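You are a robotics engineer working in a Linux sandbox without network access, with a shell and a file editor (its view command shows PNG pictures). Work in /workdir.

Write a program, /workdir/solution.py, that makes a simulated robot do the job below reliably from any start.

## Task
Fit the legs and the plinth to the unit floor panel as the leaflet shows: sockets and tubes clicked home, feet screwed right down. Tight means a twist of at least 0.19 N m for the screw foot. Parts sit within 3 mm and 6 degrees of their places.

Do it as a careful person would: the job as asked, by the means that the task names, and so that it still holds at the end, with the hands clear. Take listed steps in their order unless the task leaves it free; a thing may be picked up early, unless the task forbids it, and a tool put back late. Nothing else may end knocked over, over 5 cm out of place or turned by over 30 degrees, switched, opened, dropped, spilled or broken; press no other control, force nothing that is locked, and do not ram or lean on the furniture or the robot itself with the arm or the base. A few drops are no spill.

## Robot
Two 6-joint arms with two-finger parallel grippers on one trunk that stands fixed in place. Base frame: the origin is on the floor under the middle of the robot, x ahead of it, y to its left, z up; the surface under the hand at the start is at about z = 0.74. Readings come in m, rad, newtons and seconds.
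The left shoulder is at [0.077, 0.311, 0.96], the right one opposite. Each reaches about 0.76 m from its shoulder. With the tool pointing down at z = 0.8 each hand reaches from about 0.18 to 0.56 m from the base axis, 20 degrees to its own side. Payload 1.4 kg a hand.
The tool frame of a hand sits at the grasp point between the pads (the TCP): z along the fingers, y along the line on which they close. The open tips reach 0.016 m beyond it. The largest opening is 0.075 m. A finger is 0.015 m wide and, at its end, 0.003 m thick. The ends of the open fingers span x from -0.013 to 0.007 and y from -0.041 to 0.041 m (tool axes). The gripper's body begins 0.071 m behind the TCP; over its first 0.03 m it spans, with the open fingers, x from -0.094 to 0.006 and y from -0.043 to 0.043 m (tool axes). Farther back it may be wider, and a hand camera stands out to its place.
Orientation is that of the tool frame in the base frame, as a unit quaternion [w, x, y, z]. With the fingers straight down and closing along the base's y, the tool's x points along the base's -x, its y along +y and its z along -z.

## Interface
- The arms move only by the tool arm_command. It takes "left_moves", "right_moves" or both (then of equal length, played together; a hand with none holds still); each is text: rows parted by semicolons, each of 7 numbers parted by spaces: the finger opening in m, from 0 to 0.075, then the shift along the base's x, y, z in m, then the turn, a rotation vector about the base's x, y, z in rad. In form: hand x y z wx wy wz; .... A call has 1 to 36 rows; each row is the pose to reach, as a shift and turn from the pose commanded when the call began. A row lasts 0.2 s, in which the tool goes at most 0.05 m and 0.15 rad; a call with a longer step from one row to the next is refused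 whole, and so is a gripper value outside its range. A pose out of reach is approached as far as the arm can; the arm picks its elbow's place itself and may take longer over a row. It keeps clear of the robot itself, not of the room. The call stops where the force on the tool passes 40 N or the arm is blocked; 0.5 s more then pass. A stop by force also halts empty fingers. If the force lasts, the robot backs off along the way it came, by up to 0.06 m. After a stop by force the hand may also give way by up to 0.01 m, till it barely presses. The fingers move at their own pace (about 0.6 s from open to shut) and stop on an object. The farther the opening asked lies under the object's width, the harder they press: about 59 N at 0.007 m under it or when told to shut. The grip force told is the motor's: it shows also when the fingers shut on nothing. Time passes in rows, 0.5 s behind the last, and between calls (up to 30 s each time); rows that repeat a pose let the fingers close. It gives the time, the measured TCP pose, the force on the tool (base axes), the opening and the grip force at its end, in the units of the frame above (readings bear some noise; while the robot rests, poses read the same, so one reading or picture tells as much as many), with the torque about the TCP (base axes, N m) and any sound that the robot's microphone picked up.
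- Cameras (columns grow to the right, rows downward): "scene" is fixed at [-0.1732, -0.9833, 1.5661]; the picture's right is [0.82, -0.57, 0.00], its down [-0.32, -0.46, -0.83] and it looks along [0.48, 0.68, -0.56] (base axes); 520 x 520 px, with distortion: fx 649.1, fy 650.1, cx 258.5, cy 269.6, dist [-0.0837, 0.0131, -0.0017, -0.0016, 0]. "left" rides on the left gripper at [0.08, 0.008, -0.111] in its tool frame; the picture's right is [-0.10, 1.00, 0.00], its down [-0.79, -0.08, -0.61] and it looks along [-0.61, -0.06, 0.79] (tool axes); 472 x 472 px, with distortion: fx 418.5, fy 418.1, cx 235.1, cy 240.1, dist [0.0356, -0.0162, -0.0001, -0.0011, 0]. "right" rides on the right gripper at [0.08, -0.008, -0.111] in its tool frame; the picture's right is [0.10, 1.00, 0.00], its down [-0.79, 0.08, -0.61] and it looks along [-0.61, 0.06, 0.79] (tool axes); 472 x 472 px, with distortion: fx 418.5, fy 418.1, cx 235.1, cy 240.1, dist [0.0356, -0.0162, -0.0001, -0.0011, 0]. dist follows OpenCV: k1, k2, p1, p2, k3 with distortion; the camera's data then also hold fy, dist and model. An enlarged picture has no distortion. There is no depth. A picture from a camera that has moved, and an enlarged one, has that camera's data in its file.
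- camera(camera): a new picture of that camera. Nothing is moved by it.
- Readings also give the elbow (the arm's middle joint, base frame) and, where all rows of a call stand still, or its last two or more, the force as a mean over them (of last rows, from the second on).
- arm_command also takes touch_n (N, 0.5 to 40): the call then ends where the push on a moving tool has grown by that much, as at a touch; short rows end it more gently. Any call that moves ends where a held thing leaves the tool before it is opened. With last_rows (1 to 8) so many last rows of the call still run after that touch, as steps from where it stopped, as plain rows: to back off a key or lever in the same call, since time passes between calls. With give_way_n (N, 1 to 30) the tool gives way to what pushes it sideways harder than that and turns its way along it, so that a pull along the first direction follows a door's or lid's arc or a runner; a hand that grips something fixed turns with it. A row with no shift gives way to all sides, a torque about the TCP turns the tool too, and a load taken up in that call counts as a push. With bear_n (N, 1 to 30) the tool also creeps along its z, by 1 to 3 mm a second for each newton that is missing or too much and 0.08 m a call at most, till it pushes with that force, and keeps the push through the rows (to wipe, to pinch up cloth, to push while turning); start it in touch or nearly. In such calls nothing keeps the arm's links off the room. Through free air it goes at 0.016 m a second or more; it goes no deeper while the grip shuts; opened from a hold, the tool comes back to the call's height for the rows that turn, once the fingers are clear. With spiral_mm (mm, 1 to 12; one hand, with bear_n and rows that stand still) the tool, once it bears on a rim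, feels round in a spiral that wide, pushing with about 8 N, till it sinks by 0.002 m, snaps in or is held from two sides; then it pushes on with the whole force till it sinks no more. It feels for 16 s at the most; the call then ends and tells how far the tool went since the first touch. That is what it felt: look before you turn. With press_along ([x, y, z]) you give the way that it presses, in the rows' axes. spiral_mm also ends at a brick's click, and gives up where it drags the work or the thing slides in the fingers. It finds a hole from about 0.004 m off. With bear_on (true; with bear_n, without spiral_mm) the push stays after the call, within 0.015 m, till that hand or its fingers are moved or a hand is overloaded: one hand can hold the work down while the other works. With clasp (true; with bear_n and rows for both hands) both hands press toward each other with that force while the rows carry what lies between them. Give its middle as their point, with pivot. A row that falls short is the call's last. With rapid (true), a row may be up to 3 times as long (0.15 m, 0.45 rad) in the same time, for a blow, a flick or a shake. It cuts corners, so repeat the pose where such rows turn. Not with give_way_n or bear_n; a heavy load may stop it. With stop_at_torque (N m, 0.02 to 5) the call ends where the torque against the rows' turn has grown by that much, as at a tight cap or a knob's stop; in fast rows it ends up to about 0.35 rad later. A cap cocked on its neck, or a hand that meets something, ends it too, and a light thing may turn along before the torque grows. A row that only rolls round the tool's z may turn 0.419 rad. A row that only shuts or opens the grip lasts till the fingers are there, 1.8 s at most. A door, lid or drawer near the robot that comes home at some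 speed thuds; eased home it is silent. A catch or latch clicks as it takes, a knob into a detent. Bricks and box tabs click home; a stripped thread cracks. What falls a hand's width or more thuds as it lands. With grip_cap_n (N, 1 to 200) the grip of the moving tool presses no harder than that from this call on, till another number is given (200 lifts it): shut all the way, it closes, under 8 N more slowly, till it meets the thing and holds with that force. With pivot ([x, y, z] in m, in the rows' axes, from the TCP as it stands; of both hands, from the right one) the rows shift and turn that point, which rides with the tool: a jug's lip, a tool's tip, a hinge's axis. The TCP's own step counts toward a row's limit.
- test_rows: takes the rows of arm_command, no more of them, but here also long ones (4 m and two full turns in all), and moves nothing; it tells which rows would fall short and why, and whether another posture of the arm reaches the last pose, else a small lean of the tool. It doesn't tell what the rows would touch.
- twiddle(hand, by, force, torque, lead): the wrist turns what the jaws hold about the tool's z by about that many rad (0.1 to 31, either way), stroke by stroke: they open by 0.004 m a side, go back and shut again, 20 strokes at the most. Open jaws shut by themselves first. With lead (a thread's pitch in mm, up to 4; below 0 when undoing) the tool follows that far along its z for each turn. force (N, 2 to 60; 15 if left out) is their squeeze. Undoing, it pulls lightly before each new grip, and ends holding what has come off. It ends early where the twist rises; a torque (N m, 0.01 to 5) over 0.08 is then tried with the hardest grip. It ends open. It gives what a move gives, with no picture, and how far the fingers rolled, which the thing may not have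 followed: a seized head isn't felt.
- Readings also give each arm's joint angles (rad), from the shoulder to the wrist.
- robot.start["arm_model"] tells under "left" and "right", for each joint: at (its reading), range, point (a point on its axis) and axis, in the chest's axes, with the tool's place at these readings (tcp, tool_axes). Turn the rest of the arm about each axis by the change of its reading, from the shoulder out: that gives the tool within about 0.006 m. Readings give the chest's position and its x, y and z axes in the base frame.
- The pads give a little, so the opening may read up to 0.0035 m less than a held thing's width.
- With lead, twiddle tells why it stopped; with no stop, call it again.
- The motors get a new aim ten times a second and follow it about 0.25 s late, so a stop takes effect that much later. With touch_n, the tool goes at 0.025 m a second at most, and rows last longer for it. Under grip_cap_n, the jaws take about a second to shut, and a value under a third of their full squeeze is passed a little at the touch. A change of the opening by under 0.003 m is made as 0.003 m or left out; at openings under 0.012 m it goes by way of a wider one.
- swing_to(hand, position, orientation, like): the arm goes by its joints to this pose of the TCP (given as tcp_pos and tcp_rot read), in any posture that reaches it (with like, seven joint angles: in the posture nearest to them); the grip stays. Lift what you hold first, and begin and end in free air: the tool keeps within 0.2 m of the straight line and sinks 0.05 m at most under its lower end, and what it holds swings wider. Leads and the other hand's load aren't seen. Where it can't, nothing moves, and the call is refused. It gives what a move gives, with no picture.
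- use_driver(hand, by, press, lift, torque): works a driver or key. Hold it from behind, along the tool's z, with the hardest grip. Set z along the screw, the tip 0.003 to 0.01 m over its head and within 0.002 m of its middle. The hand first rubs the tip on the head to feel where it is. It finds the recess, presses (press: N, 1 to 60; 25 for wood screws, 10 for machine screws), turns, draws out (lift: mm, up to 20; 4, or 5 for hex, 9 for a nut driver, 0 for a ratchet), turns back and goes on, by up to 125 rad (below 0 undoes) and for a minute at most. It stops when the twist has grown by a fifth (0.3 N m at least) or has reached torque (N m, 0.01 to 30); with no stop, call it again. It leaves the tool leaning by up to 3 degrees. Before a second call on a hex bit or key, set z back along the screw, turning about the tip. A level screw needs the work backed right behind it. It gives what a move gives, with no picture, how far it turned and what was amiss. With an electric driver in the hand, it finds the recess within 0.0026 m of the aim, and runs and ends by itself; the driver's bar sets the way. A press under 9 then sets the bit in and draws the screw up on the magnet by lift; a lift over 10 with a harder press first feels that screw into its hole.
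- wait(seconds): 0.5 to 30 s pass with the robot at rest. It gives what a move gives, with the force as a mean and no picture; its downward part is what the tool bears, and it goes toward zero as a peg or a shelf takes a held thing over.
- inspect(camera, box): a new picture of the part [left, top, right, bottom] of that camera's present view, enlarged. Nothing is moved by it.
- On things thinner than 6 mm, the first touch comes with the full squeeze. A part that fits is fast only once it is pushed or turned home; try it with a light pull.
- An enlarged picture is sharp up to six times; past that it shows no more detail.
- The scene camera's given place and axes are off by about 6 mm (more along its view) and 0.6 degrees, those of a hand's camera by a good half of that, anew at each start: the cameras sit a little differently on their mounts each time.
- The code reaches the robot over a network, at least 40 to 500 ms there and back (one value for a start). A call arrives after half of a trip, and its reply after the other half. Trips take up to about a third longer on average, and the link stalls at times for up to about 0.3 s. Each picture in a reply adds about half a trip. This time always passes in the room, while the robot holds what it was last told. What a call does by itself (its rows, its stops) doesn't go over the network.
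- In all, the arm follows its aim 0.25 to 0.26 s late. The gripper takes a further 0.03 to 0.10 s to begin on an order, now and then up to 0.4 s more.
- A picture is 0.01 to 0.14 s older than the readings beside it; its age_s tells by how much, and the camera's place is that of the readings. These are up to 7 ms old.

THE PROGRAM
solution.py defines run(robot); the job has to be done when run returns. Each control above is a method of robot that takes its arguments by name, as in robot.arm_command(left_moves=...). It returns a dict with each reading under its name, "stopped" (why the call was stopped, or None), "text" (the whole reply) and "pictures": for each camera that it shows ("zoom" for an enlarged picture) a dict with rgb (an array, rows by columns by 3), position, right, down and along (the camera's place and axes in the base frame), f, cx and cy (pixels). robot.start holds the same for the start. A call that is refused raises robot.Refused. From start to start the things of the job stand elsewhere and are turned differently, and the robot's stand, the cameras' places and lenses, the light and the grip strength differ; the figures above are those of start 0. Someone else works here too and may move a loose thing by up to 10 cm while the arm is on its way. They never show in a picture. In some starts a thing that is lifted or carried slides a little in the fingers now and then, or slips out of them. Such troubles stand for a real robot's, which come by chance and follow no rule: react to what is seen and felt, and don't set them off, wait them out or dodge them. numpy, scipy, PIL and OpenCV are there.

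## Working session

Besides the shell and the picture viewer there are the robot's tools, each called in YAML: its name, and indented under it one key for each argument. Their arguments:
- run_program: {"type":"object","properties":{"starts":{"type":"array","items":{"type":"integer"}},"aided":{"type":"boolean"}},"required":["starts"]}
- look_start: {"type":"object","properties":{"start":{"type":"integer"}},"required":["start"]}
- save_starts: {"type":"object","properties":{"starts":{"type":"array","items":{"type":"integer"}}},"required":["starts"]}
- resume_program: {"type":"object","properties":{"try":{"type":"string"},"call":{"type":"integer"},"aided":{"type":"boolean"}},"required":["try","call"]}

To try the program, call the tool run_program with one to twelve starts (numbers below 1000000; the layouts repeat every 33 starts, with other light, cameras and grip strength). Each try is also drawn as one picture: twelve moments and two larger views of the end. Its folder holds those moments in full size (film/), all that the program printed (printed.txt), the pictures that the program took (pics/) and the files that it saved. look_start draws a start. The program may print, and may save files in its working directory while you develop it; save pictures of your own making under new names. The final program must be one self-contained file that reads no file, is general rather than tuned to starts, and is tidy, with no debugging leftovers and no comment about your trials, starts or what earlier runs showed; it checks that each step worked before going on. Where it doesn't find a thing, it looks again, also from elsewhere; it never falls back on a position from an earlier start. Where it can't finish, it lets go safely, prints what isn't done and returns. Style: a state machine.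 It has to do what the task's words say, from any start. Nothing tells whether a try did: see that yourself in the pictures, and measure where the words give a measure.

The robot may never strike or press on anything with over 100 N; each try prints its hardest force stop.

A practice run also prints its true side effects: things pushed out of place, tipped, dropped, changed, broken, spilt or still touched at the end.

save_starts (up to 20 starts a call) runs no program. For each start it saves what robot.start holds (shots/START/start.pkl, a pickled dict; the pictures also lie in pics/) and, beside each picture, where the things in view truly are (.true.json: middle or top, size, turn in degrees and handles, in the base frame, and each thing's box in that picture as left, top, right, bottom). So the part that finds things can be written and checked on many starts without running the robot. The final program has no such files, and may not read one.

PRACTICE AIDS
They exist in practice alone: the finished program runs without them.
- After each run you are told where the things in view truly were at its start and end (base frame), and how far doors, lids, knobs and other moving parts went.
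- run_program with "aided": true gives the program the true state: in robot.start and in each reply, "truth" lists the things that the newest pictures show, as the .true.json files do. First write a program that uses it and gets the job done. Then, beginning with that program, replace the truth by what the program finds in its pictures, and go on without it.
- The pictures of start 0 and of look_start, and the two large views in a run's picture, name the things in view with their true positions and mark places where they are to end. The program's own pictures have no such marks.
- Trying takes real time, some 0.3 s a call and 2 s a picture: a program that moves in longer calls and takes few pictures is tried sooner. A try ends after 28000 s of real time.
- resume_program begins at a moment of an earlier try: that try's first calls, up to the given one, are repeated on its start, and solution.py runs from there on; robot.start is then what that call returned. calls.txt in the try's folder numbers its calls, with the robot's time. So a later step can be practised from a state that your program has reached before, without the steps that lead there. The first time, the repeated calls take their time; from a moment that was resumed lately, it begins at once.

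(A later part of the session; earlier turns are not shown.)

```bash
cd /workdir; cat src/00_head.py src/20_arm.py src/30_things.py src/50_planner.py
```

```text
"""Fits the legs and the plinth to the unit floor panel, in the order of the leaflet."""
import itertools

import cv2
import numpy as np
from scipy.optimize import least_squares
from scipy.spatial.transform import Rotation

cv2.setNumThreads(1)
DEG = np.pi / 180
UP = np.array([0.0, 0.0, 1.0])
TABLE = 0.74
CHANCE = np.random.default_rng(0)


class Setback(Exception):
    """A step did not work; where: the place at which things are no longer as they were believed to be."""

    def __init__(self, why, where=None):
        super().__init__(why)
        self.where = where
# ---------------------------------------------------------------- the arms

UPPER_ARM = 0.264
FOREARM = np.array([0.245, 0.06])
WRIST = 0.074
HAND = shift(0.1663, 0, -0.044) @ spin("y", np.pi / 2)
LOWEST = np.array([-2.0, -1.0, -1.5, -1.536, -1.536, -2.059])
HIGHEST = np.array([2.0, 2.0, 1.45, 1.536, 1.536, 2.059])
STIFFNESS = np.array([80.0, 80.0, 80.0, 10.0, 10.0, 10.0])
OPEN = 0.075


class Arm:
    """Kinematics of one arm, and the gap between its readings, its commands and where it truly is.

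    The links lie off the readings by an offset, by sag under their weight and by play in the gears.
    aim is the command that stands. The readings trail it by a droop and by up to a dead band; lag says how much of
    that (-1 to 1) is taken up, and more is a push on something. push is the force and torque that the tool is to
    put on what it touches.
    """

    GEAR_PLAY = np.array([0.14, 0.09, 0.03, 0.0, 0.07, 0.02]) * DEG
    FRICTION = np.array([0.38, 0.3, 0.55, 0.68, 0.72, 0.74]) * DEG
    LOAD_FRICTION = np.array([0, 0.125, 0.08, 0.45, 0.8, 0]) * DEG
    DROOP_GAIN = np.array([0.05, 0.35, 0.45, 0.5, 0.15, 0.1])

    def __init__(self, name, start):
        self.name = name
        self.side = 1 if name == "left" else -1
        self.base = np.array([0.06, 0.3 * self.side, 0.96])
        self.offset, self.droop, self.stiction = np.zeros(6), np.zeros(6), np.ones(6)
        self.flex = np.array([0.05, 0.05, 0.05, 1.0, 0.7, 0.7]) * DEG
        self.opening = OPEN
        self.load, self.held_width = None, 0.0
        self.push = None
        self.note(start)
        self.aim, self.unsure = self.read, np.full(6, 0.1)
        self.given_mount = inverse(self.forward(self.read)) @ camera_pose(start["pictures"][name])
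        self.mount = self.given_mount

    def note(self, reply):
        q = reply[self.name + "_joint angles"]
        self.read = np.array([-self.side * q[0], q[1], q[3] - np.pi / 2, q[4],
                              self.side * (q[5] - np.pi / 2), -self.side * q[6]])
        self.force = np.array(reply[self.name + "_force"])
        self.torque = np.array(reply[self.name + "_ft_torque"])
        self.width = reply[self.name + "_gripper_width"]

    def links(self, joints):
        """The frames behind each joint, and the tool's."""
        q = np.moveaxis(joints, -1, 0)
        steps = [shift(*self.base) @ spin("z", q[0]), shift(0.02) @ spin("y", q[1]),
                 shift(z=UPPER_ARM) @ spin("y", q[2]), shift(FOREARM[0], 0, FOREARM[1]) @ spin("y", q[3]),
                 shift(WRIST) @ spin("z", q[4]), spin("x", q[5]), HAND]
        return list(itertools.accumulate(steps, np.matmul))

    def forward(self, joints):
        return self.links(joints)[-1]

    def solve(self, tool):
        """Joint angles for tool poses, and how far (rad) they keep from all limits; below 0: out of reach."""
        wrist = tool @ inverse(HAND)
        x, y, z = np.moveaxis(origin(wrist) - self.base, -1, 0)
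        swing = np.arctan2(y, x)
        m = spin("z", -swing) @ wrist
        pitch = np.arctan2(-m[..., 2, 0], m[..., 0, 0])
        pitch = np.where(pitch < -2, pitch + 2 * np.pi, pitch)
        out, rise = np.hypot(x, y) - 0.02 - WRIST * np.cos(pitch), z + WRIST * np.sin(pitch)
        span, fore = np.hypot(out, rise), norm(FOREARM)
        at_shoulder = np.arccos(np.clip((UPPER_ARM ** 2 + span ** 2 - fore ** 2) / (2 * UPPER_ARM * span), -1, 1))
        at_wrist = np.arccos(np.clip((fore ** 2 + span ** 2 - UPPER_ARM ** 2) / (2 * fore * span), -1, 1))
        shoulder = np.pi / 2 - np.arctan2(rise, out) - at_shoulder
        slope = np.arctan2(FOREARM[1], FOREARM[0]) - np.arctan2(rise, out) + at_wrist
        joints = np.stack([swing, shoulder, slope - shoulder, pitch - slope, np.arcsin(np.clip(m[..., 1, 0], -1, 1)),
                           np.arctan2(-m[..., 1, 2], m[..., 1, 1])], -1)
        read = joints - self.offset
        room = np.minimum(read - LOWEST, HIGHEST - read).min(-1)
        room = np.minimum(room, 1.4 - np.abs(joints[..., 4]))
        return joints, np.minimum(room, 8 * (UPPER_ARM + fore - span))

    def gravity(self, joints):
        links = self.links(joints)
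        weights = [(origin(links[2]), 1.15), (origin(links[3]), 0.75), (origin(links[4]), 0.55),
                   (origin(links[5]) + 0.06 * axis_of(links[5], "x"), 0.7)]
        moments = [sum(np.sum(axis_of(links[j], axis) * np.cross(at - origin(links[j]), -9.81 * mass * UP), -1)
                       for at, mass in weights[min(max(j - 1, 0), 3):]) for j, axis in enumerate("zyyyzx")]
        return np.stack(moments, -1)

    def moments(self, joints, push):
        """The joint torques that make the tool push with a force and a torque."""
        links = self.links(joints)
        return np.stack([np.sum(axis_of(link, axis) * (np.cross(origin(links[-1]) - origin(link), push[:3]) + push[3:]), -1)
                         for link, axis in zip(links, "zyyyzx")], -1)

    def bias(self, joints):
        return self.offset + self.flex * self.gravity(joints)

    def band(self, joints):
        return self.stiction * (self.FRICTION + self.LOAD_FRICTION * np.abs(self.gravity(joints)))

    def slack(self, lag):
        return -self.GEAR_PLAY * np.clip(lag, -1, 1)

    def true(self, read, lag):
        strain = self.flex * STIFFNESS * self.band(read) * (lag - np.clip(lag, -1.3, 1.3))
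        return read + self.bias(read + self.offset) + self.slack(lag) - strain

    @property
    def joints(self):
        return self.true(self.read, self.lag)

    @property
    def tool(self):
        return self.forward(self.joints)

    @property
    def lag(self):
        return (self.aim - self.read - self.droop) / self.band(self.read)

    @property
    def span(self):
        """How far the fingers will be apart."""
        return self.width if self.load else self.opening

    def aims(self, path):
        """Commands that take the links along a path of true joint angles, and the lag at each."""
        joints = np.vstack([self.joints, path])
        wanted = joints - self.bias(joints)
        lags = [np.clip(self.lag, -1.3, 1.3)]
        for step in np.diff(wanted, axis=0):
            lags.append(np.clip(lags[-1] + step / (0.08 * DEG), np.minimum(lags[-1], -1), np.maximum(lags[-1], 1)))
        lags = np.array(lags)
        aims = wanted - self.slack(lags) + lags * self.band(wanted) + self.droop
        if self.push is not None:
            aims += (1 / STIFFNESS + self.flex) * self.moments(joints, self.push)
        return np.vstack([self.aim, np.clip(aims[1:], LOWEST + 0.004, HIGHEST - 0.004)]), lags

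    def observe(self, reply, aim, lag):
        """Takes the readings after a command, and learns from the joints that it dragged through free air.

        After a stop (no aim) the robot commands about the pose it has got to.
        """
        before = self.read
        self.note(reply)
        if aim is None:
            self.aim, self.unsure = self.read, np.full(6, 0.8)
            return
        self.aim = aim
        dragged = (np.abs(self.read - before) > 0.3 * DEG) & (np.abs(lag) > 0.95) & (self.push is None)
        miss = dragged * (self.lag - np.sign(lag))
        if np.abs(miss).max() > 2.5:
            self.unsure = np.full(6, 0.8)
        self.aim = aim - self.unsure * miss * self.band(self.read)
        miss = (1 - self.unsure) * np.clip(miss, -1, 1)
        self.droop = self.droop + self.DROOP_GAIN * miss * self.band(self.read)
        self.stiction = self.stiction * (1 + 0.05 * miss * np.sign(lag))
        self.unsure = np.maximum(self.unsure / (1 + dragged * self.unsure), 0.04)


def drive(robot, paths, hold=2, **options):
    """Sends arms along paths of true joint angles (of equal length) and returns the last reply."""
    plans = {arm: np.hstack(arm.aims(np.atleast_2d(path))) for arm, path in paths.items()}
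    needs = []
    for arm, plan in plans.items():
        tools = arm.forward(plan[:, :6])
        steps = between(tools[:-1], tools[1:])
        needs += [norm(steps[:, :3]) / 0.045, norm(steps[:, 3:]) / 0.135]
    counts = np.max(needs, 0).astype(int) + 1
    ticks = np.concatenate([[0]] + [k + np.arange(1, n + 1) / n for k, n in enumerate(counts)] + [[len(counts)] * hold])
    plans = {arm: np.array([np.interp(ticks, np.arange(len(plan)), column) for column in plan.T]).T
             for arm, plan in plans.items()}
    for first in range(0, len(ticks) - 1, 36):
        last = min(first + 36, len(ticks) - 1)
        moves = {}
        for arm, plan in plans.items():
            tools = arm.forward(plan[first:last + 1, :6])
            moves[arm.name + "_moves"] = as_rows(arm.opening, between(tools[0], tools[1:]))
        reply = robot.arm_command(**moves, **options)
        if "out of reach" in reply["text"]:
            reply = dict(reply, stopped="out of reach")
        for arm, plan in plans.items():
            arm.observe(reply, None if reply["stopped"] else plan[last, :6], plan[last, 6:])
        if reply["stopped"]:
            break
    return reply


def as_rows(opening, twists):
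    return "; ".join(" ".join(f"{value:.5f}" for value in (opening, *twist)) for twist in twists)


def camera_pose(picture):
    pose = shift(*picture["position"])
    pose[:3, :3] = Rotation.from_matrix(np.c_[picture["right"], picture["down"], picture["along"]]).as_matrix()
    return pose
# ---------------------------------------------------------------- the things, as sets of convex pieces

class Piece:
    """A box in the frame of its thing, given in mm."""

    def __init__(self, xs, ys, zs):
        bounds = np.array([xs, ys, zs]) / 1000
        self.centre, self.half = bounds.mean(1), np.abs(bounds[:, 1] - bounds[:, 0]) / 2
        self.corners = self.skin = self.centre + self.half * list(itertools.product((-1, 1), repeat=3))

    def beyond(self, offset):
        return offset - self.half

    def distance(self, points):
        beyond = self.beyond(np.abs(points - self.centre))
        return norm(np.maximum(beyond, 0)) + np.minimum(beyond.max(-1), 0)


class Drum(Piece):
    """An upright cylinder; foot and crown say how far in and how far along its two rims are cut back."""

    def __init__(self, radius, low, high, x=0, y=0, foot=(0.6, 0.6), crown=(0.6, 0.6)):
        super().__init__((x - radius, x + radius), (y - radius, y + radius), (low, high))
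        around = np.c_[np.cos(np.arange(40) * np.pi / 20), np.sin(np.arange(40) * np.pi / 20)]
        rings = [(radius - foot[0], low), (radius, low + foot[1]), (radius, high - crown[1]), (radius - crown[0], high)]
        self.corners = np.vstack([np.c_[r * around + (x, y), np.full(40, z)] for r, z in rings]) / 1000
        self.skin = self.corners[40:120:5]

    def beyond(self, offset):
        return np.stack([norm(offset[..., :2]) - self.half[0], offset[..., 2] - self.half[2]], -1)


class Kind:
    """A sort of thing. looks: the parts of it whose outlines show in pictures; rests: the tilts at which it lies still."""

    def __init__(self, name, tone, pieces, rests=(0,), looks=None):
        self.name, self.tone, self.pieces, self.rests, self.looks = name, tone, pieces, rests, looks or [self]
        self.corners = np.vstack([piece.corners for piece in pieces])
        self.middle = (self.corners.min(0) + self.corners.max(0)) / 2
        self.radius = norm(self.corners - self.middle).max()
        self.skin = np.vstack([piece.skin for piece in pieces])

    def resting(self, x, y, floor, yaw=0.0, tilt=0.0):
        """The pose on a floor, with the middle over x, y."""
        pose = spin("z", yaw) @ spin("y", tilt) @ shift(*-self.middle)
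        return moved(pose, (x, y, floor - place(pose, self.corners)[:, 2].min()))


class Thing:
    def __init__(self, kind, pose):
        self.kind, self.pose = kind, pose
        self.seat, self.home, self.turned, self.vote = None, False, 0.0, 0.0

    @property
    def middle(self):
        return place(self.pose, self.kind.middle[None])[0]


# Panel: origin in the middle of its top, y to the plinth side. Socket: origin under the flange. Tube: origin at the
# closed end. Foot: origin at the end of the thread. Clip: origin under the ring, y to the eye. Plinth: origin in the
# middle of its face's lower edge, pins toward -y.
HOLES = np.array([(-0.105, 0.048, 0), (0.105, 0.048, 0), (-0.105, -0.075, 0), (0.105, -0.075, 0)])
HOLE_RADIUS = 0.0075
PANEL = Kind("panel", "wood", [Piece((-150, 150), (-115, 115), (-18, 0))])
HOLDER = Kind("holder", "wood", [Piece((-80, 80), (-80, 80), (-22, 0))])
SOCKET = Kind("socket", "black", [Drum(7, -12, 0), Drum(28, 0, 3.2, foot=(0, 0), crown=(0, 0)),
                                  Drum(21.1, 3, 24, crown=(1, 1))], (0, 30, 109, 180))
TUBE = Kind("tube", "black", [Drum(16, 0, 100)], (0, 90))
FOOT = Kind("foot", "black", [Drum(11.9, 0, 16, foot=(1.8, 1.8)), Drum(16, 16, 27),
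                              Drum(27.2, 26.5, 40, foot=(0.2, 0.2), crown=(7, 1.6))], (0, 59, 90, 180))
CLIP = Kind("clip", "grey", [Drum(20.8, 0, 16, foot=(0.2, 0.2), crown=(0.2, 0.2)), Piece((-5, 5), (19, 31), (0, 16)),
                             Drum(7.75, 0, 16, y=37, foot=(0.2, 0.2), crown=(0.2, 0.2))])
BRACKETS = Kind("brackets", "pale", [piece for x in (-105, 105) for piece in (
    Piece((x - 11, x + 11), (-1.5, 0), (38, 64)), Piece((x - 4.8, x + 4.8), (-14.3, 0), (41.5, 51)),
    Drum(3, 26.3, 42, x, -9.5, foot=(1.2, 1.5)))])
BOARD = Kind("board", "navy", [Piece((-150, 150), (0, 16), (0, 120))])
PLINTH = Kind("plinth", "navy", BOARD.pieces + BRACKETS.pieces, looks=[BOARD, BRACKETS])
# How high over the panel each part sits when it is home, and how far it has then gone in.
SEATS = {SOCKET: (0.0, 0.012), TUBE: (0.0048, 0.0192), CLIP: (0.024, 0.0808), FOOT: (0.0888, 0.016)}
THREAD_LENGTH, THREAD_PITCH = 0.009, 0.003
PLINTH_SEAT = shift(y=0.0945)
PLATFORM = Kind("platform", None, [Piece((-110, 165), (-425, 425), (700, 835)), Drum(35, 830, 1600, x=-70),
                                   Drum(55, 830, 1000, 60, -300), Drum(55, 830, 1000, 60, 300)])
UNSEEN = Kind("unseen things", None, [Piece((150, 1100), (-800, 800), (700, 885)), Piece((640, 1100), (-800, 800), (700, 1100))])
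UNSEEN_WALL = Kind("unseen wall", None, [Piece((-400, 1100), (590, 800), (700, 1600))])
ROOM = Kind("walls and leaflet", None, [Piece((-900, 700), (745, 900), (0, 900)), Piece((520, 700), (-900, 900), (0, 900)),
                                        Piece((295, 520), (-230, 230), (0, 80)), Piece((335, 520), (-230, 230), (0, 330))])
# ---------------------------------------------------------------- keeping clear

def hand_balls():
    """Balls that cover the shut fingers, the gripper and its camera: centres, radii, and the side each opens to."""
    back, across = grid([0, 0.08, 0.17, 0.28, 0.42, 0.58, 0.76, 0.93], [0, 0.5, 1])
    radius = 0.0018 + 0.007 * back
    finger = np.c_[0.006 - radius - across * (0.018 + 0.054 * back - 2 * radius), radius, 0.0142 - 0.085 * back, radius]
    finger = np.vstack([finger, finger[back > 0.4] + np.outer(back[back > 0.4], (0, 0.01, 0, 0))])
    x, y = grid([-0.08, -0.056, -0.032, -0.008], [-0.031, 0, 0.031])
    rest = np.vstack([np.c_[x, y, np.full(12, -0.086), np.full(12, 0.022)], (-0.044, 0, -0.125, 0.04),
                      (-0.044, 0, -0.165, 0.04), (0.092, 0.008, -0.126, 0.022), (0.092, -0.008, -0.126, 0.022),
                      (0.055, 0, -0.132, 0.012), (0.02, 0, -0.138, 0.012)])
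    balls = np.vstack([finger, finger * (1, -1, 1, 1), rest])
    return balls[:, :3], balls[:, 3], np.repeat([1, -1, 0], [len(finger), len(finger), len(rest)])


BALLS, RADII, JAW_SIDES = hand_balls()


def arm_balls(links):
    """Centres of balls along the wrist and forearm."""
    elbow, joint, wrist = (origin(links[k]) for k in (2, 3, 4))
    motor = wrist + 0.06 * axis_of(links[3], "z")
    return np.stack([motor, joint, (2 * joint + elbow) / 3, (joint + 2 * elbow) / 3, elbow], -2)


def room_around(points, radii, things, floor=TABLE):
    """The least distance of each set of balls from the floor and the things; 0.05 at most."""
    least = np.minimum((points[..., 2] - radii).min(-1) - floor, 0.05)
    for thing in things:
        near = norm(points - thing.middle) - radii < thing.kind.radius + least[..., None]
        if near.any():
            local = place(inverse(thing.pose), points[near])
            gaps = np.full(near.shape, np.inf)
            gaps[near] = np.min([piece.distance(local) for piece in thing.kind.pieces], 0)
            least = np.minimum(least, (gaps - radii).min(-1))
    return least


def balls_of(arm, joints, opening=None, load=None):
    """Centres and radii of balls that cover the arm and its load (a thing in the tool's frame)."""
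    links = arm.links(joints)
    opening = np.asarray(arm.span if opening is None else opening)
    points = [place(links[-1], BALLS + opening[..., None, None] * np.outer(JAW_SIDES, (0, 0.5, 0))), arm_balls(links)]
    if load:
        points.append(place(links[-1] @ load.pose, load.kind.skin))
    points = np.concatenate(points, -2)
    return points, np.pad(np.append(RADII, [0.05] * 5), (0, points.shape[-2] - len(RADII) - 5))


def clearance(arm, joints, things, opening=None, load=None):
    return room_around(*balls_of(arm, joints, opening, load), things)


def arm_as_thing(arm, joints=None):
    """The arm and its load, with room to spare."""
    links = arm.links(arm.joints if joints is None else joints)
    hand = [(-0.02, 0, -0.04), (-0.04, 0, -0.13), (0.07, 0, -0.12)] + ([arm.load.middle] if arm.load else [])
    centres = np.vstack([place(links[-1], np.array(hand)), arm_balls(links)]) * 1000
    radii = [65] * 3 + [45] * (len(hand) - 3) + [65] * 5
    return Thing(Kind("arm", None, [Drum(r, z - r, z + r, x, y) for (x, y, z), r in zip(centres, radii)]), shift())


def hand_as_thing(arm):
    """The hand as another camera sees it."""
    gap = 500 * arm.span
    fingers = [Piece((-11 - 55 * back, 7), (side * gap, side * (gap + 4 + 24 * back)), (16 - 87 * back, 34 - 87 * back))
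               for back in (0.2, 0.4, 0.6, 0.8, 1.0) for side in (1, -1)]
    body = [Piece((-94, 8), (-48, 48), (-104, -69)), Drum(42, -220, -100, x=-44), Piece((0, 114), (-28, 28), (-148, -104))]
    return Thing(Kind("hand", None, fingers + body), arm.tool)


def joint_line(arm, corners, step=0.04):
    """Joint angles along straight pieces between the corners, without the first."""
    path = []
    for start, end in zip(corners[:-1], corners[1:]):
        tools = arm.forward(np.linspace(start, end, 6))
        steps = between(tools[:-1], tools[1:])
        count = int(5 * max(norm(steps[:, :3]).max(), 0.33 * norm(steps[:, 3:]).max()) / step) + 1
        path.append(np.linspace(start, end, count + 1)[1:])
    return np.vstack(path)


def route(arm, goal, things, detours=0, margin=0.018):
    """A path of joint angles to the goal that keeps clear of the things, or None. So many detours are drawn by lot."""
    start = arm.joints
    ends = clearance(arm, np.array([start, goal]), things, load=arm.load)
    places = origin(arm.forward(np.array([start, goal])))

    def is_clear(corners):
        path = joint_line(arm, corners, 0.012)
        away = norm(origin(arm.forward(path))[:, None] - places)
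        needed = np.minimum(margin, (ends - 0.002 + 0.15 * away).min(1))
        return np.all(clearance(arm, path, things, load=arm.load) > needed)

    def raised(joints, by):
        """The hand that much higher, drawn in and tilted as far as it takes."""
        tool, outward = arm.forward(joints), spin("z", joints[0])
        for inward, tilt in sorted(itertools.product((0, 0.03, 0.07, 0.14), np.arange(0, 0.9, 0.15)),
                                   key=lambda pair: pair[0] + pair[1] / 4):
            twist = np.r_[by * UP - inward * axis_of(outward, "x"), -tilt * axis_of(outward, "y")]
            found, room = arm.solve(twisted(tool, twist, origin(tool)))
            if room > 0.05:
                return found
        return joints

    if is_clear([start, goal]):
        return joint_line(arm, [start, goal])
    rises = (0, 0.04, 0.08, 0.13, 0.19, 0.26)
    tops = [[raised(end, by) if by else end for by in rises] for end in (start, goal)]
    for i, j in sorted(itertools.product(range(len(rises)), repeat=2), key=sum)[1:]:
        if is_clear([start, tops[0][i], tops[1][j], goal]):
            return joint_line(arm, [start, tops[0][i], tops[1][j], goal])
    for _ in range(detours):
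        i, j = CHANCE.integers(0, 4, 2)
        via = np.clip((tops[0][4] + tops[1][4]) / 2 + CHANCE.normal(0, 0.35, 6), 0.7 * LOWEST, 0.9 * HIGHEST)
        if is_clear([start, tops[0][i], via, tops[1][j], goal]):
            return joint_line(arm, [start, tops[0][i], via, tops[1][j], goal])
    return None


def viewpoints(arm, points, distances, things, count=1500, pixel=(0.0, -0.15), margin=0.03):
    """Free postures, drawn by lot, whose hand camera looks at one of the points."""
    aims = np.atleast_2d(points)[CHANCE.integers(0, len(np.atleast_2d(points)), count)]
    bearing = np.arctan2(aims[:, 1] - arm.base[1], aims[:, 0] - arm.base[0])
    tools = (pointing(bearing + CHANCE.uniform(-0.9, 0.9, count), CHANCE.uniform(-0.5, 0.7, count))
             @ spin("z", CHANCE.uniform(-1.3, 1.3, count)))
    cameras = tools @ arm.mount
    sights = cameras[:, :3, :3] @ np.append(pixel, 1)
    tools = moved(tools, aims - sights * CHANCE.uniform(*distances, (count, 1)) - origin(cameras))
    joints, room = arm.solve(tools)
    apart = np.minimum(*(norm((origin(poses) - arm.base)[:, :2]) for poses in (tools, tools @ arm.mount)))
    joints = joints[(room > 0.08) & (apart > 0.13) & (np.abs(joints[:, 0]) < 1.45)]
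    return joints[clearance(arm, joints, things, load=arm.load) > margin]
```

```bash
cd /workdir; cat src/55_grips.py src/60_rig.py
```

```text
# ---------------------------------------------------------------- grips, and the moves that bring a part to its seat

PAD = np.array([-0.003, 0.0, 0.008])
YAWS = spin("z", np.arange(0, 360, 10) * DEG)
LIFT = 0.02
HOVER = 0.008
FUSSY = 5.0
DRAG_OPENING = 0.056
GENTLE, FIRM = 6, 200
# The tilts at which a part may be left for a new grip. A foot that leans only a little rights itself.
LEANING_RESTS = {SOCKET: (30, 109), TUBE: (90,), CLIP: (), FOOT: (12, 59, 90)}


def across(heights, tilts, width):
    """Grips that close across a thing's axis at these heights: tool poses, the thing's widths, and the squeezes."""
    heights, tilts = np.broadcast_arrays(heights, tilts)
    return shift(z=heights) @ pointing(0, tilts * DEG) @ shift(*-PAD), np.full(len(tilts), width), np.full(len(tilts), FIRM)


def by_the_rim():
    """The same for grips on both faces of a foot's plate. They reach far, as the hand can lie low on its side.

    The plate is a wedge, so the fingers go in up to the neck and squeeze gently.
    """
    tilts, rolls = grid((72, 66), (-90, 90))
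    poses = shift(-0.011, 0, 0.0332) @ pointing(0, tilts * DEG) @ spin("z", rolls * DEG) @ shift(0.003, 0, -0.016)
    return poses, np.full(len(tilts), 0.02), np.full(len(tilts), GENTLE)


def grips_on(kind):
    """The grips on a kind of part, in its frame; the poses are laid out as turns about its axis by styles."""
    slight, steep, under = np.arange(-40, 61, 5), np.arange(70, 121, 10), np.arange(130, 231, 10)
    raised = 0.003 * np.minimum(np.abs(slight) / 25, 1)
    if kind is SOCKET:
        families = [across(0.0225 + raised, slight, 0.042), across(0.016, np.r_[steep, -steep, -50, -60], 0.042),
                    across(0.004, under, 0.056)]
    elif kind is TUBE:
        families = [across(*grid([0.025, 0.05, 0.075], np.arange(0, 360, 10)), 0.032)]
    elif kind is CLIP:
        families = [across(0.0115 + raised, slight, 0.042)]
    else:
        families = [across(0.032, np.r_[slight, steep, -steep, -50, -60], 0.055), across(0.028, under, 0.055), by_the_rim()]
    poses, widths, squeezes = (np.concatenate(column) for column in zip(*families))
    return YAWS[:, None] @ poses, widths, squeezes


GRIPS = {kind: grips_on(kind) for kind in SEATS}


def opening_for(width):
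    return np.minimum(width + np.minimum(0.022, 0.78 * width), OPEN)


def way_out(tools, rise):
    """The tool poses above, along the faces of the pads, and farther out, to look from."""
    up = unit(UP - axis_of(tools, "y") * tools[..., 2, 1:2])
    back = up - axis_of(tools, "z")
    risen = moved(tools, rise * up)
    return risen, moved(risen, 0.04 * back / np.maximum(norm(back), 0.1)[..., None])


def effort(arm, tools, rise, things, openings, fussy=1.0, spare=1.0):
    """How awkward it is to work at the tool poses and to come and go; infinite where there is too little to spare."""
    costs = np.full(tools.shape[:-2], np.inf)
    able = (arm.solve(tools)[1] > 0.03 * spare) & (tools[..., 2, 2] < 0)
    tools, openings = tools[able], np.broadcast_to(openings, able.shape)[able]
    joints, room = arm.solve(np.array([tools, *way_out(tools, rise)]))
    room, balls = room.min(0), balls_of(arm, joints, openings)
    below = room_around(*balls, [thing for thing in things if thing.kind.tone == "wood"]).min(0)
    beside = room_around(*balls, [thing for thing in things if thing.kind.tone != "wood"], 0).min(0)
    stretch = np.maximum(-0.72 - joints[0, :, 2], 0)
    cost = (fussy * (lean_of(tools @ spin("x", np.pi)) ** 2 + 3 * tools[:, 2, 1] ** 2) + 5 * (fussy - 1) * stretch ** 2
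            + 0.1 * norm(joints[0, :, 4:]) ** 2 + 0.03 / np.maximum(room, 0.01)
            + 2 * np.maximum(1 - below / 0.008, 0) ** 2 + 2 * np.maximum(1 - beside / 0.011, 0) ** 2)
    costs[able] = np.where((room > 0.03 * spare) & (np.minimum(below, beside) > 0.004 * spare - 0.003), cost, np.inf)
    return costs


class Station:
    """A pose at which a part is taken or left, with the effort of each grip (arms by turns by styles).

    role: "seat", "rest", "source", or "cramped source", where the fingers open only a little wider than the part and
    may brush its neighbours. Gentle grips are a last resort, and do not serve at a seat.
    """

    def __init__(self, arms, part, things, role):
        self.pose, self.final, cramped = part.pose, role == "seat", role == "cramped source"
        rise, fussy = (SEATS[part.kind][1] + HOVER, FUSSY) if self.final else (LIFT, 1.0)
        grips, widths, squeezes = GRIPS[part.kind]
        self.openings = widths + 0.011 if cramped else opening_for(widths)
        self.taking = np.where(squeezes == FIRM, 0, np.inf if self.final else 1.5) + [
            effort(arm, part.pose @ grips, rise, things + [part], self.openings - 0.003 * cramped, fussy, 1 - 0.7 * cramped)
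            for arm in arms]
        self.leaving = self.taking if part.kind is CLIP else self.taking.min(1, keepdims=True) + lean_of(part.pose)


class Move:
    """The easiest way to bring a part from one station to another in one grip."""

    def __init__(self, arms, part, start, end):
        costs = start.taking + end.leaving
        hand, turn, style = np.unravel_index(np.argmin(costs), costs.shape)
        grips, widths, squeezes = GRIPS[part.kind]
        self.grip, self.width, self.squeeze, self.opening = grips[turn, style], widths[style], squeezes[style], start.openings[style]
        self.cost, self.arm, self.part, self.goal, self.final = costs.min(), arms[hand], part, end.pose, end.final


def free_spots(arms, panel, things):
    """A few places on the panel and on the table where there is room to leave a part."""
    x, y = grid(np.arange(-0.14, 0.2, 0.02), np.arange(-0.6, 0.61, 0.02))
    spots = np.c_[x + panel[0, 3], y + panel[1, 3], np.full(len(x), TABLE)]
    inward = np.min(PANEL.pieces[0].half[:2] - np.abs(place(inverse(panel), spots)[:, :2]), 1)
    spots[inward > 0.055, 2] = panel[2, 3]
    room = np.full(len(spots), 0.09)
    for thing in things:
        heights = (0.005, 0.03) if thing.kind is not PANEL else (0.012,)
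        gaps = np.min([piece.distance(place(inverse(thing.pose), spots + height * UP))
                       for piece in thing.kind.pieces for height in heights], 0)
        room = np.minimum(room, np.where((thing.kind is PANEL) & (inward > 0.055), 1, gaps))
    room[norm(spots[:, None] - place(panel, HOLES)).min(1) < 0.045] = 0
    wishes = [(0.4, 0.0)] + [arm.base[:2] + (out, 0) for arm in arms for out in (0.3, 0.48)]
    best = {int(np.argmax(np.where(room > 0.04, 4 * room - norm(spots[:, :2] - wish), -9))) for wish in wishes}
    return [spots[k] for k in sorted(best) if room[k] > 0.04]


def rests_at(kind, spots, tilts):
    """Poses in which a part may be left at the spots."""
    return [kind.resting(*spot, turn * DEG, tilt * DEG) for spot in spots for tilt in tilts
            for turn in (range(0, 360, 60) if kind is CLIP or tilt % 180 else [0])]


def plan_move(arms, parts, seat, panel, things, role):
    """The first move of the easiest way to bring one of the parts to the seat, by way of rests where need be; or None."""
    kind = parts[0].kind
    goal = Station(arms, Thing(kind, seat), things, "seat")
    starts = [Station(arms, part, [thing for thing in things if thing is not part], role) for part in parts]
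    stations, onward, ways = [goal], [0.0], []
    spots = free_spots(arms, panel, things)
    for tilts, enough in (((), 0.0), ((0,), 1.8), (LEANING_RESTS[kind], 4.0)):
        if ways and ways[0][0] < goal.leaving.min() + enough:
            break
        stations += [Station(arms, Thing(kind, pose), things, "rest") for pose in rests_at(kind, spots, tilts)]
        steps = np.array([[np.min(start.taking + end.leaving) + 0.7 for end in stations] for start in stations])
        onward = np.append(0, np.full(len(stations) - 1, np.inf))
        for _ in range(3):
            onward = np.minimum(onward, (steps + onward).min(1))
        moves = [(Move(arms, part, start, end), rest) for part, start in zip(parts, starts) for end, rest in zip(stations, onward)]
        ways = sorted(((move.cost + rest, move) for move, rest in moves if move.cost + rest < np.inf), key=lambda way: way[0])
    return ways[0][1] if ways else None


def plan_drag(arms, tubes, things):
    """The easiest way to draw a lying tube sideways with the open fingers held high, from where they can't get round it:
    the arm, and its tool poses at the start and the end; or None."""
    ways = []
    for tube, arm, sign in itertools.product(tubes, arms, (1, -1)):
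        others = [thing for thing in things if thing is not tube]
        by = 0.025 * sign * np.cross(UP, axis_of(tube.pose, "z"))
        line = place(tube.pose, np.outer(np.linspace(0, 0.1, 11), UP))
        before, after = (room_around(line + share * by, 0.0, others, 0)[()] for share in (0, 1))
        if lean_of(tube.pose) > 1 and after > before + 0.008:
            tilts, turns = grid(np.arange(-20, 51, 10) * DEG, (0, np.pi))
            along = np.arctan2(*axis_of(tube.pose, "z")[1::-1])
            starts = shift(*tube.middle + 0.017 * UP) @ pointing(along + turns, tilts) @ shift(*-PAD)
            ends = moved(starts, 1.5 * by)
            costs = sum(effort(arm, tools, LIFT, others, DRAG_OPENING, spare=0.3) for tools in (starts, ends)) - 50 * after
            ways.append((costs.min(), arm, starts[np.argmin(costs)], ends[np.argmin(costs)]))
    best = min(ways, key=lambda way: way[0], default=(np.inf,))
    return best[1:] if best[0] < np.inf else None
# ---------------------------------------------------------------- moving and looking

class Rig:
    """Both arms with their cameras, and what is known of the things around them."""

    def __init__(self, robot):
        self.robot = robot
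        self.arms = [Arm(name, robot.start) for name in ("right", "left")]
        self.casts = {"right": 0.3, "left": 0.3}
        self.frames = {name: picture["rgb"].shape[:2] for name, picture in robot.start["pictures"].items()}
        self.latest = {}
        self.panel, self.clicks = None, 0
        self.things = [Thing(PLATFORM, shift())]

    def other(self, arm):
        return self.arms[1 - self.arms.index(arm)]

    def obstacles(self, *left_out):
        return [thing for thing in self.things if thing not in left_out]

    def loose(self, kind):
        return [thing for thing in self.things if thing.kind is kind and thing.seat is None]

    def fitted(self, kind=None, hole=None):
        return [thing for thing in self.things if thing.seat and kind in (None, thing.kind) and hole in (None, thing.seat[1])]

    def seat(self, kind, hole):
        return self.panel.pose @ (PLINTH_SEAT if kind is PLINTH else shift(*HOLES[hole] + SEATS[kind][0] * UP))

    def place_panel(self, pose):
        """Takes a new pose of the panel, and with it of all that is fitted to it."""
        change = shift(*origin(pose)[:2], self.panel.pose[2, 3]) @ spin("z", heading(pose)) @ inverse(self.panel.pose)
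        for thing in [self.panel] + self.fitted():
            thing.pose = change @ thing.pose

    def resting(self, arm):
        return np.array([0.45 * arm.side, -0.2, 0.25, 1.35, 0, 0])

    def park(self, arm):
        if np.abs(arm.joints - self.resting(arm)).max() > 0.2:
            self.travel(arm, self.resting(arm), hold=0, alone=False)

    def move(self, paths, hold=2, **options):
        reply = drive(self.robot, paths, hold, **options)
        self.clicks += "snap" in reply["text"] or "click" in reply["text"]
        for arm in paths:
            if arm.load and arm.width < arm.held_width - 0.005:
                where, arm.load = origin(arm.tool), None
                raise Setback(f"a part slipped out of the {arm.name} hand", where)
        return reply

    def slide(self, arm, *tools, step=0.012, hold=2):
        """Goes straight from pose to pose."""
        path = np.vstack([glide(start, end, step) for start, end in zip((arm.tool,) + tools, tools)])
        return self.move({arm: arm.solve(path)[0]}, hold)

    def back_off(self, arm):
        """Draws the hand away from what it is close to."""
        arm.push = None
        tools = way_out(arm.tool, LIFT)
        if clearance(arm, arm.joints, self.things, load=arm.load) < 0.015 and arm.solve(np.array(tools))[1].min() > 0:
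            self.slide(arm, *tools)

    def set_jaws(self, openings, **options):
        for arm, opening in openings.items():
            arm.opening = opening
        reply = self.robot.arm_command(**{arm.name + "_moves": as_rows(arm.opening, np.zeros((1, 6))) for arm in openings},
                                       **options)
        for arm in openings:
            arm.note(reply)

    def travel(self, arm, goal, hold=2, alone=True):
        """Goes to the joint angles through free air, slowly at the end so that no joint coasts."""
        if alone:
            self.park(self.other(arm))
        for _ in range(4):
            path = route(arm, goal, self.things + [arm_as_thing(self.other(arm))], 100)
            if path is None:
                self.back_off(arm)
                continue
            last_step = goal - np.vstack([arm.joints, path])[-2]
            if not self.move({arm: np.vstack([path[:-1], goal - np.outer((0.45, 0.15, 0), last_step)])}, hold)["stopped"]:
                return
        raise Setback(f"no free way for the {arm.name} arm")

    def settle(self, arm, tool, within=0.0007):
        """Nudges the arm until the tool is at the pose."""
        for _ in range(3):
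            miss = between(arm.tool, tool)
            if norm(miss[:3]) < within and norm(miss[3:]) < 12 * within:
                break
            self.move({arm: arm.solve(tool)[0]})

    def look(self, arm, at=None, field=0.14):
        """A picture by the arm's camera; or an enlarged one that spans so wide a field at a point."""
        box = np.array([0, 0, *self.frames[arm.name][::-1]])
        if at is not None:
            whole = self.latest[arm.name]
            seen = place(inverse(arm.tool @ arm.mount), at[None])[0]
            half = np.clip(whole.focal * field / 2 / seen[2], 45, box[2] / 2)
            middle = np.clip(whole.centre + whole.focal * seen[:2] / seen[2], half, box[2:] - half)
            box = np.r_[middle - half, middle + half].round()
        picture = self.robot.inspect(camera=arm.name, box=[int(edge) for edge in box])["pictures"]["zoom"]
        view = View(picture, arm, self.casts[arm.name])
        if at is None:
            self.latest[arm.name] = view
        else:
            view.white = whole.white
        return view

    def can_travel(self, arm, goal):
        return route(arm, goal, self.things + [arm_as_thing(self.other(arm))]) is not None

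    def tour(self, arm, postures):
        """A picture from each posture to which there is a way, nearest first."""
        postures, views = list(postures), []
        while postures:
            self.park(self.other(arm))
            goal = postures.pop(int(np.argmin([norm(joints - arm.joints) for joints in postures])))
            if self.can_travel(arm, goal):
                self.travel(arm, goal)
                views.append(self.look(arm))
        return views

    def peer(self, points, distances, facing=np.zeros(3)):
        """A picture by a free hand that shows as many of the points as can be, and looks about the given way."""
        options = []
        for arm in (arm for arm in self.arms if not arm.load):
            other = self.other(arm)
            things = self.things + [arm_as_thing(other, None if other.load else self.resting(other))]
            solid = [thing for thing in self.things if thing.kind.tone in ("black", "navy")] + things[-1:]
            for joints in viewpoints(arm, points, distances, things, 4000, margin=0.015)[:120]:
                camera = arm.forward(joints) @ arm.mount
                merit = (self.latest[arm.name].would_show(camera, points, solid).mean() - 0.02 * norm(joints - arm.joints)
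                         + 0.6 * unit(points.mean(0) - origin(camera)) @ facing)
                options.append((merit, arm, joints))
        for _, arm, joints in sorted(options, key=lambda option: -option[0])[:20]:
            if not self.other(arm).load:
                self.park(self.other(arm))
            if self.can_travel(arm, joints):
                self.travel(arm, joints, alone=False)
                return self.look(arm)
        raise Setback("no place to look from")

    def sweep(self, arm):
        """Pictures of the table ahead of the arm, from heights that are safe whatever stands there."""
        postures = []
        for bearing, out in itertools.product((-40, -10, 20), (0.24, 0.4)):
            tools = (shift(*arm.base[:2], 0.955) @ spin("z", bearing * DEG * arm.side) @ shift(out)
                     @ pointing(0, np.arange(-0.4, 0.5, 0.05)))
            joints, room = arm.solve(tools)
            postures.append(joints[np.argmax(room > 0.08)])
        return self.tour(arm, postures)

    def cover(self, points, views, times, arms, worth=0.015, farthest=0.55):
        """More pictures, until each of the points has been seen from so many sides, or no picture is worth while."""
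        options = [(view.arm, None, view.pose, view) for view in views]
        for arm in arms:
            sample = self.latest[arm.name]
            near = points[norm(points - arm.base) < 0.85]
            postures = viewpoints(arm, near, (0.22, farthest - 0.05), self.things, margin=0.015)[:250] if len(near) else []
            options += [(arm, joints, arm.forward(joints) @ arm.mount, sample) for joints in postures]
        rays = np.array([points - origin(pose) for _, _, pose, _ in options])
        solid = [thing for thing in self.things if thing.kind in (PLINTH, TUBE)]
        seen = np.array([sample.would_show(pose, points, solid) for _, _, pose, sample in options]) & (norm(rays) < farthest)
        rays, fresh, counts, chosen = rays / norm(rays)[..., None], seen.copy(), np.zeros(len(points)), []
        for turn in range(len(views) + 20):
            gains = fresh @ np.maximum(times - counts, 0)
            best = turn if turn < len(views) else int(np.argmax(gains))
            if turn >= len(views):
                if gains[best] <= worth * len(points):
                    break
                chosen.append(options[best])
            counts += fresh[best]
            fresh &= ~(seen[best] & (np.sum(rays * rays[best], -1) > np.cos(15 * DEG)))
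        return [view for arm in arms for view in self.tour(arm, [joints for own, joints, _, _ in chosen if own is arm])]

    def find_panel(self, arms):
        """Takes the panel's pose afresh from wide views."""
        half, views = PANEL.pieces[0].half[:2], []
        table = Map(0.004, TABLE + 0.018, origin(self.panel.pose), (0.33, 0.33))
        for around, times, least in ((0.0, 1, 0.78), (0.0, 2, 0.7), (0.1, 2, 0.45)):
            points = np.column_stack(grid(*np.linspace(-half - around, half + around, 6).T, [0]))
            views += self.cover(place(self.panel.pose, points), views, times, arms, 0.08)
            rough = table.match(table.wood(views), half, heading(self.panel.pose) + np.arange(-40, 41, 2) * DEG)[1]
            options = []
            for start, favour in ((self.panel.pose, 0.05), (moved(rough, table.height * UP), 0)):
                legs = [Thing(part.kind, start @ inverse(self.panel.pose) @ part.pose) for part in self.fitted()]
                found = Thing(PANEL, Fit(views, PANEL, start, [0.01, 0.01, 0, 0, 0, 0.04], (16, 10, 6, 4, 3), legs).pose)
                options.append((agreement(found, views, legs) + favour, found))
            quality, found = max(options, key=lambda option: option[0])
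            say("  find_panel", len(views), (between(self.panel.pose, found.pose) * 1e3).round(1), [round(option[0], 2) for option in options])  # dev
            for view in views: keep(f"wide{views.index(view)}", view, [found])  # dev
            if quality > least:
                return self.place_panel(found.pose)
        raise Setback("the panel is not in sight")

    def balance(self, name, views):
        self.casts[name] = colour_cast(views)
        for view in views:
            view.cast = self.casts[name]
```

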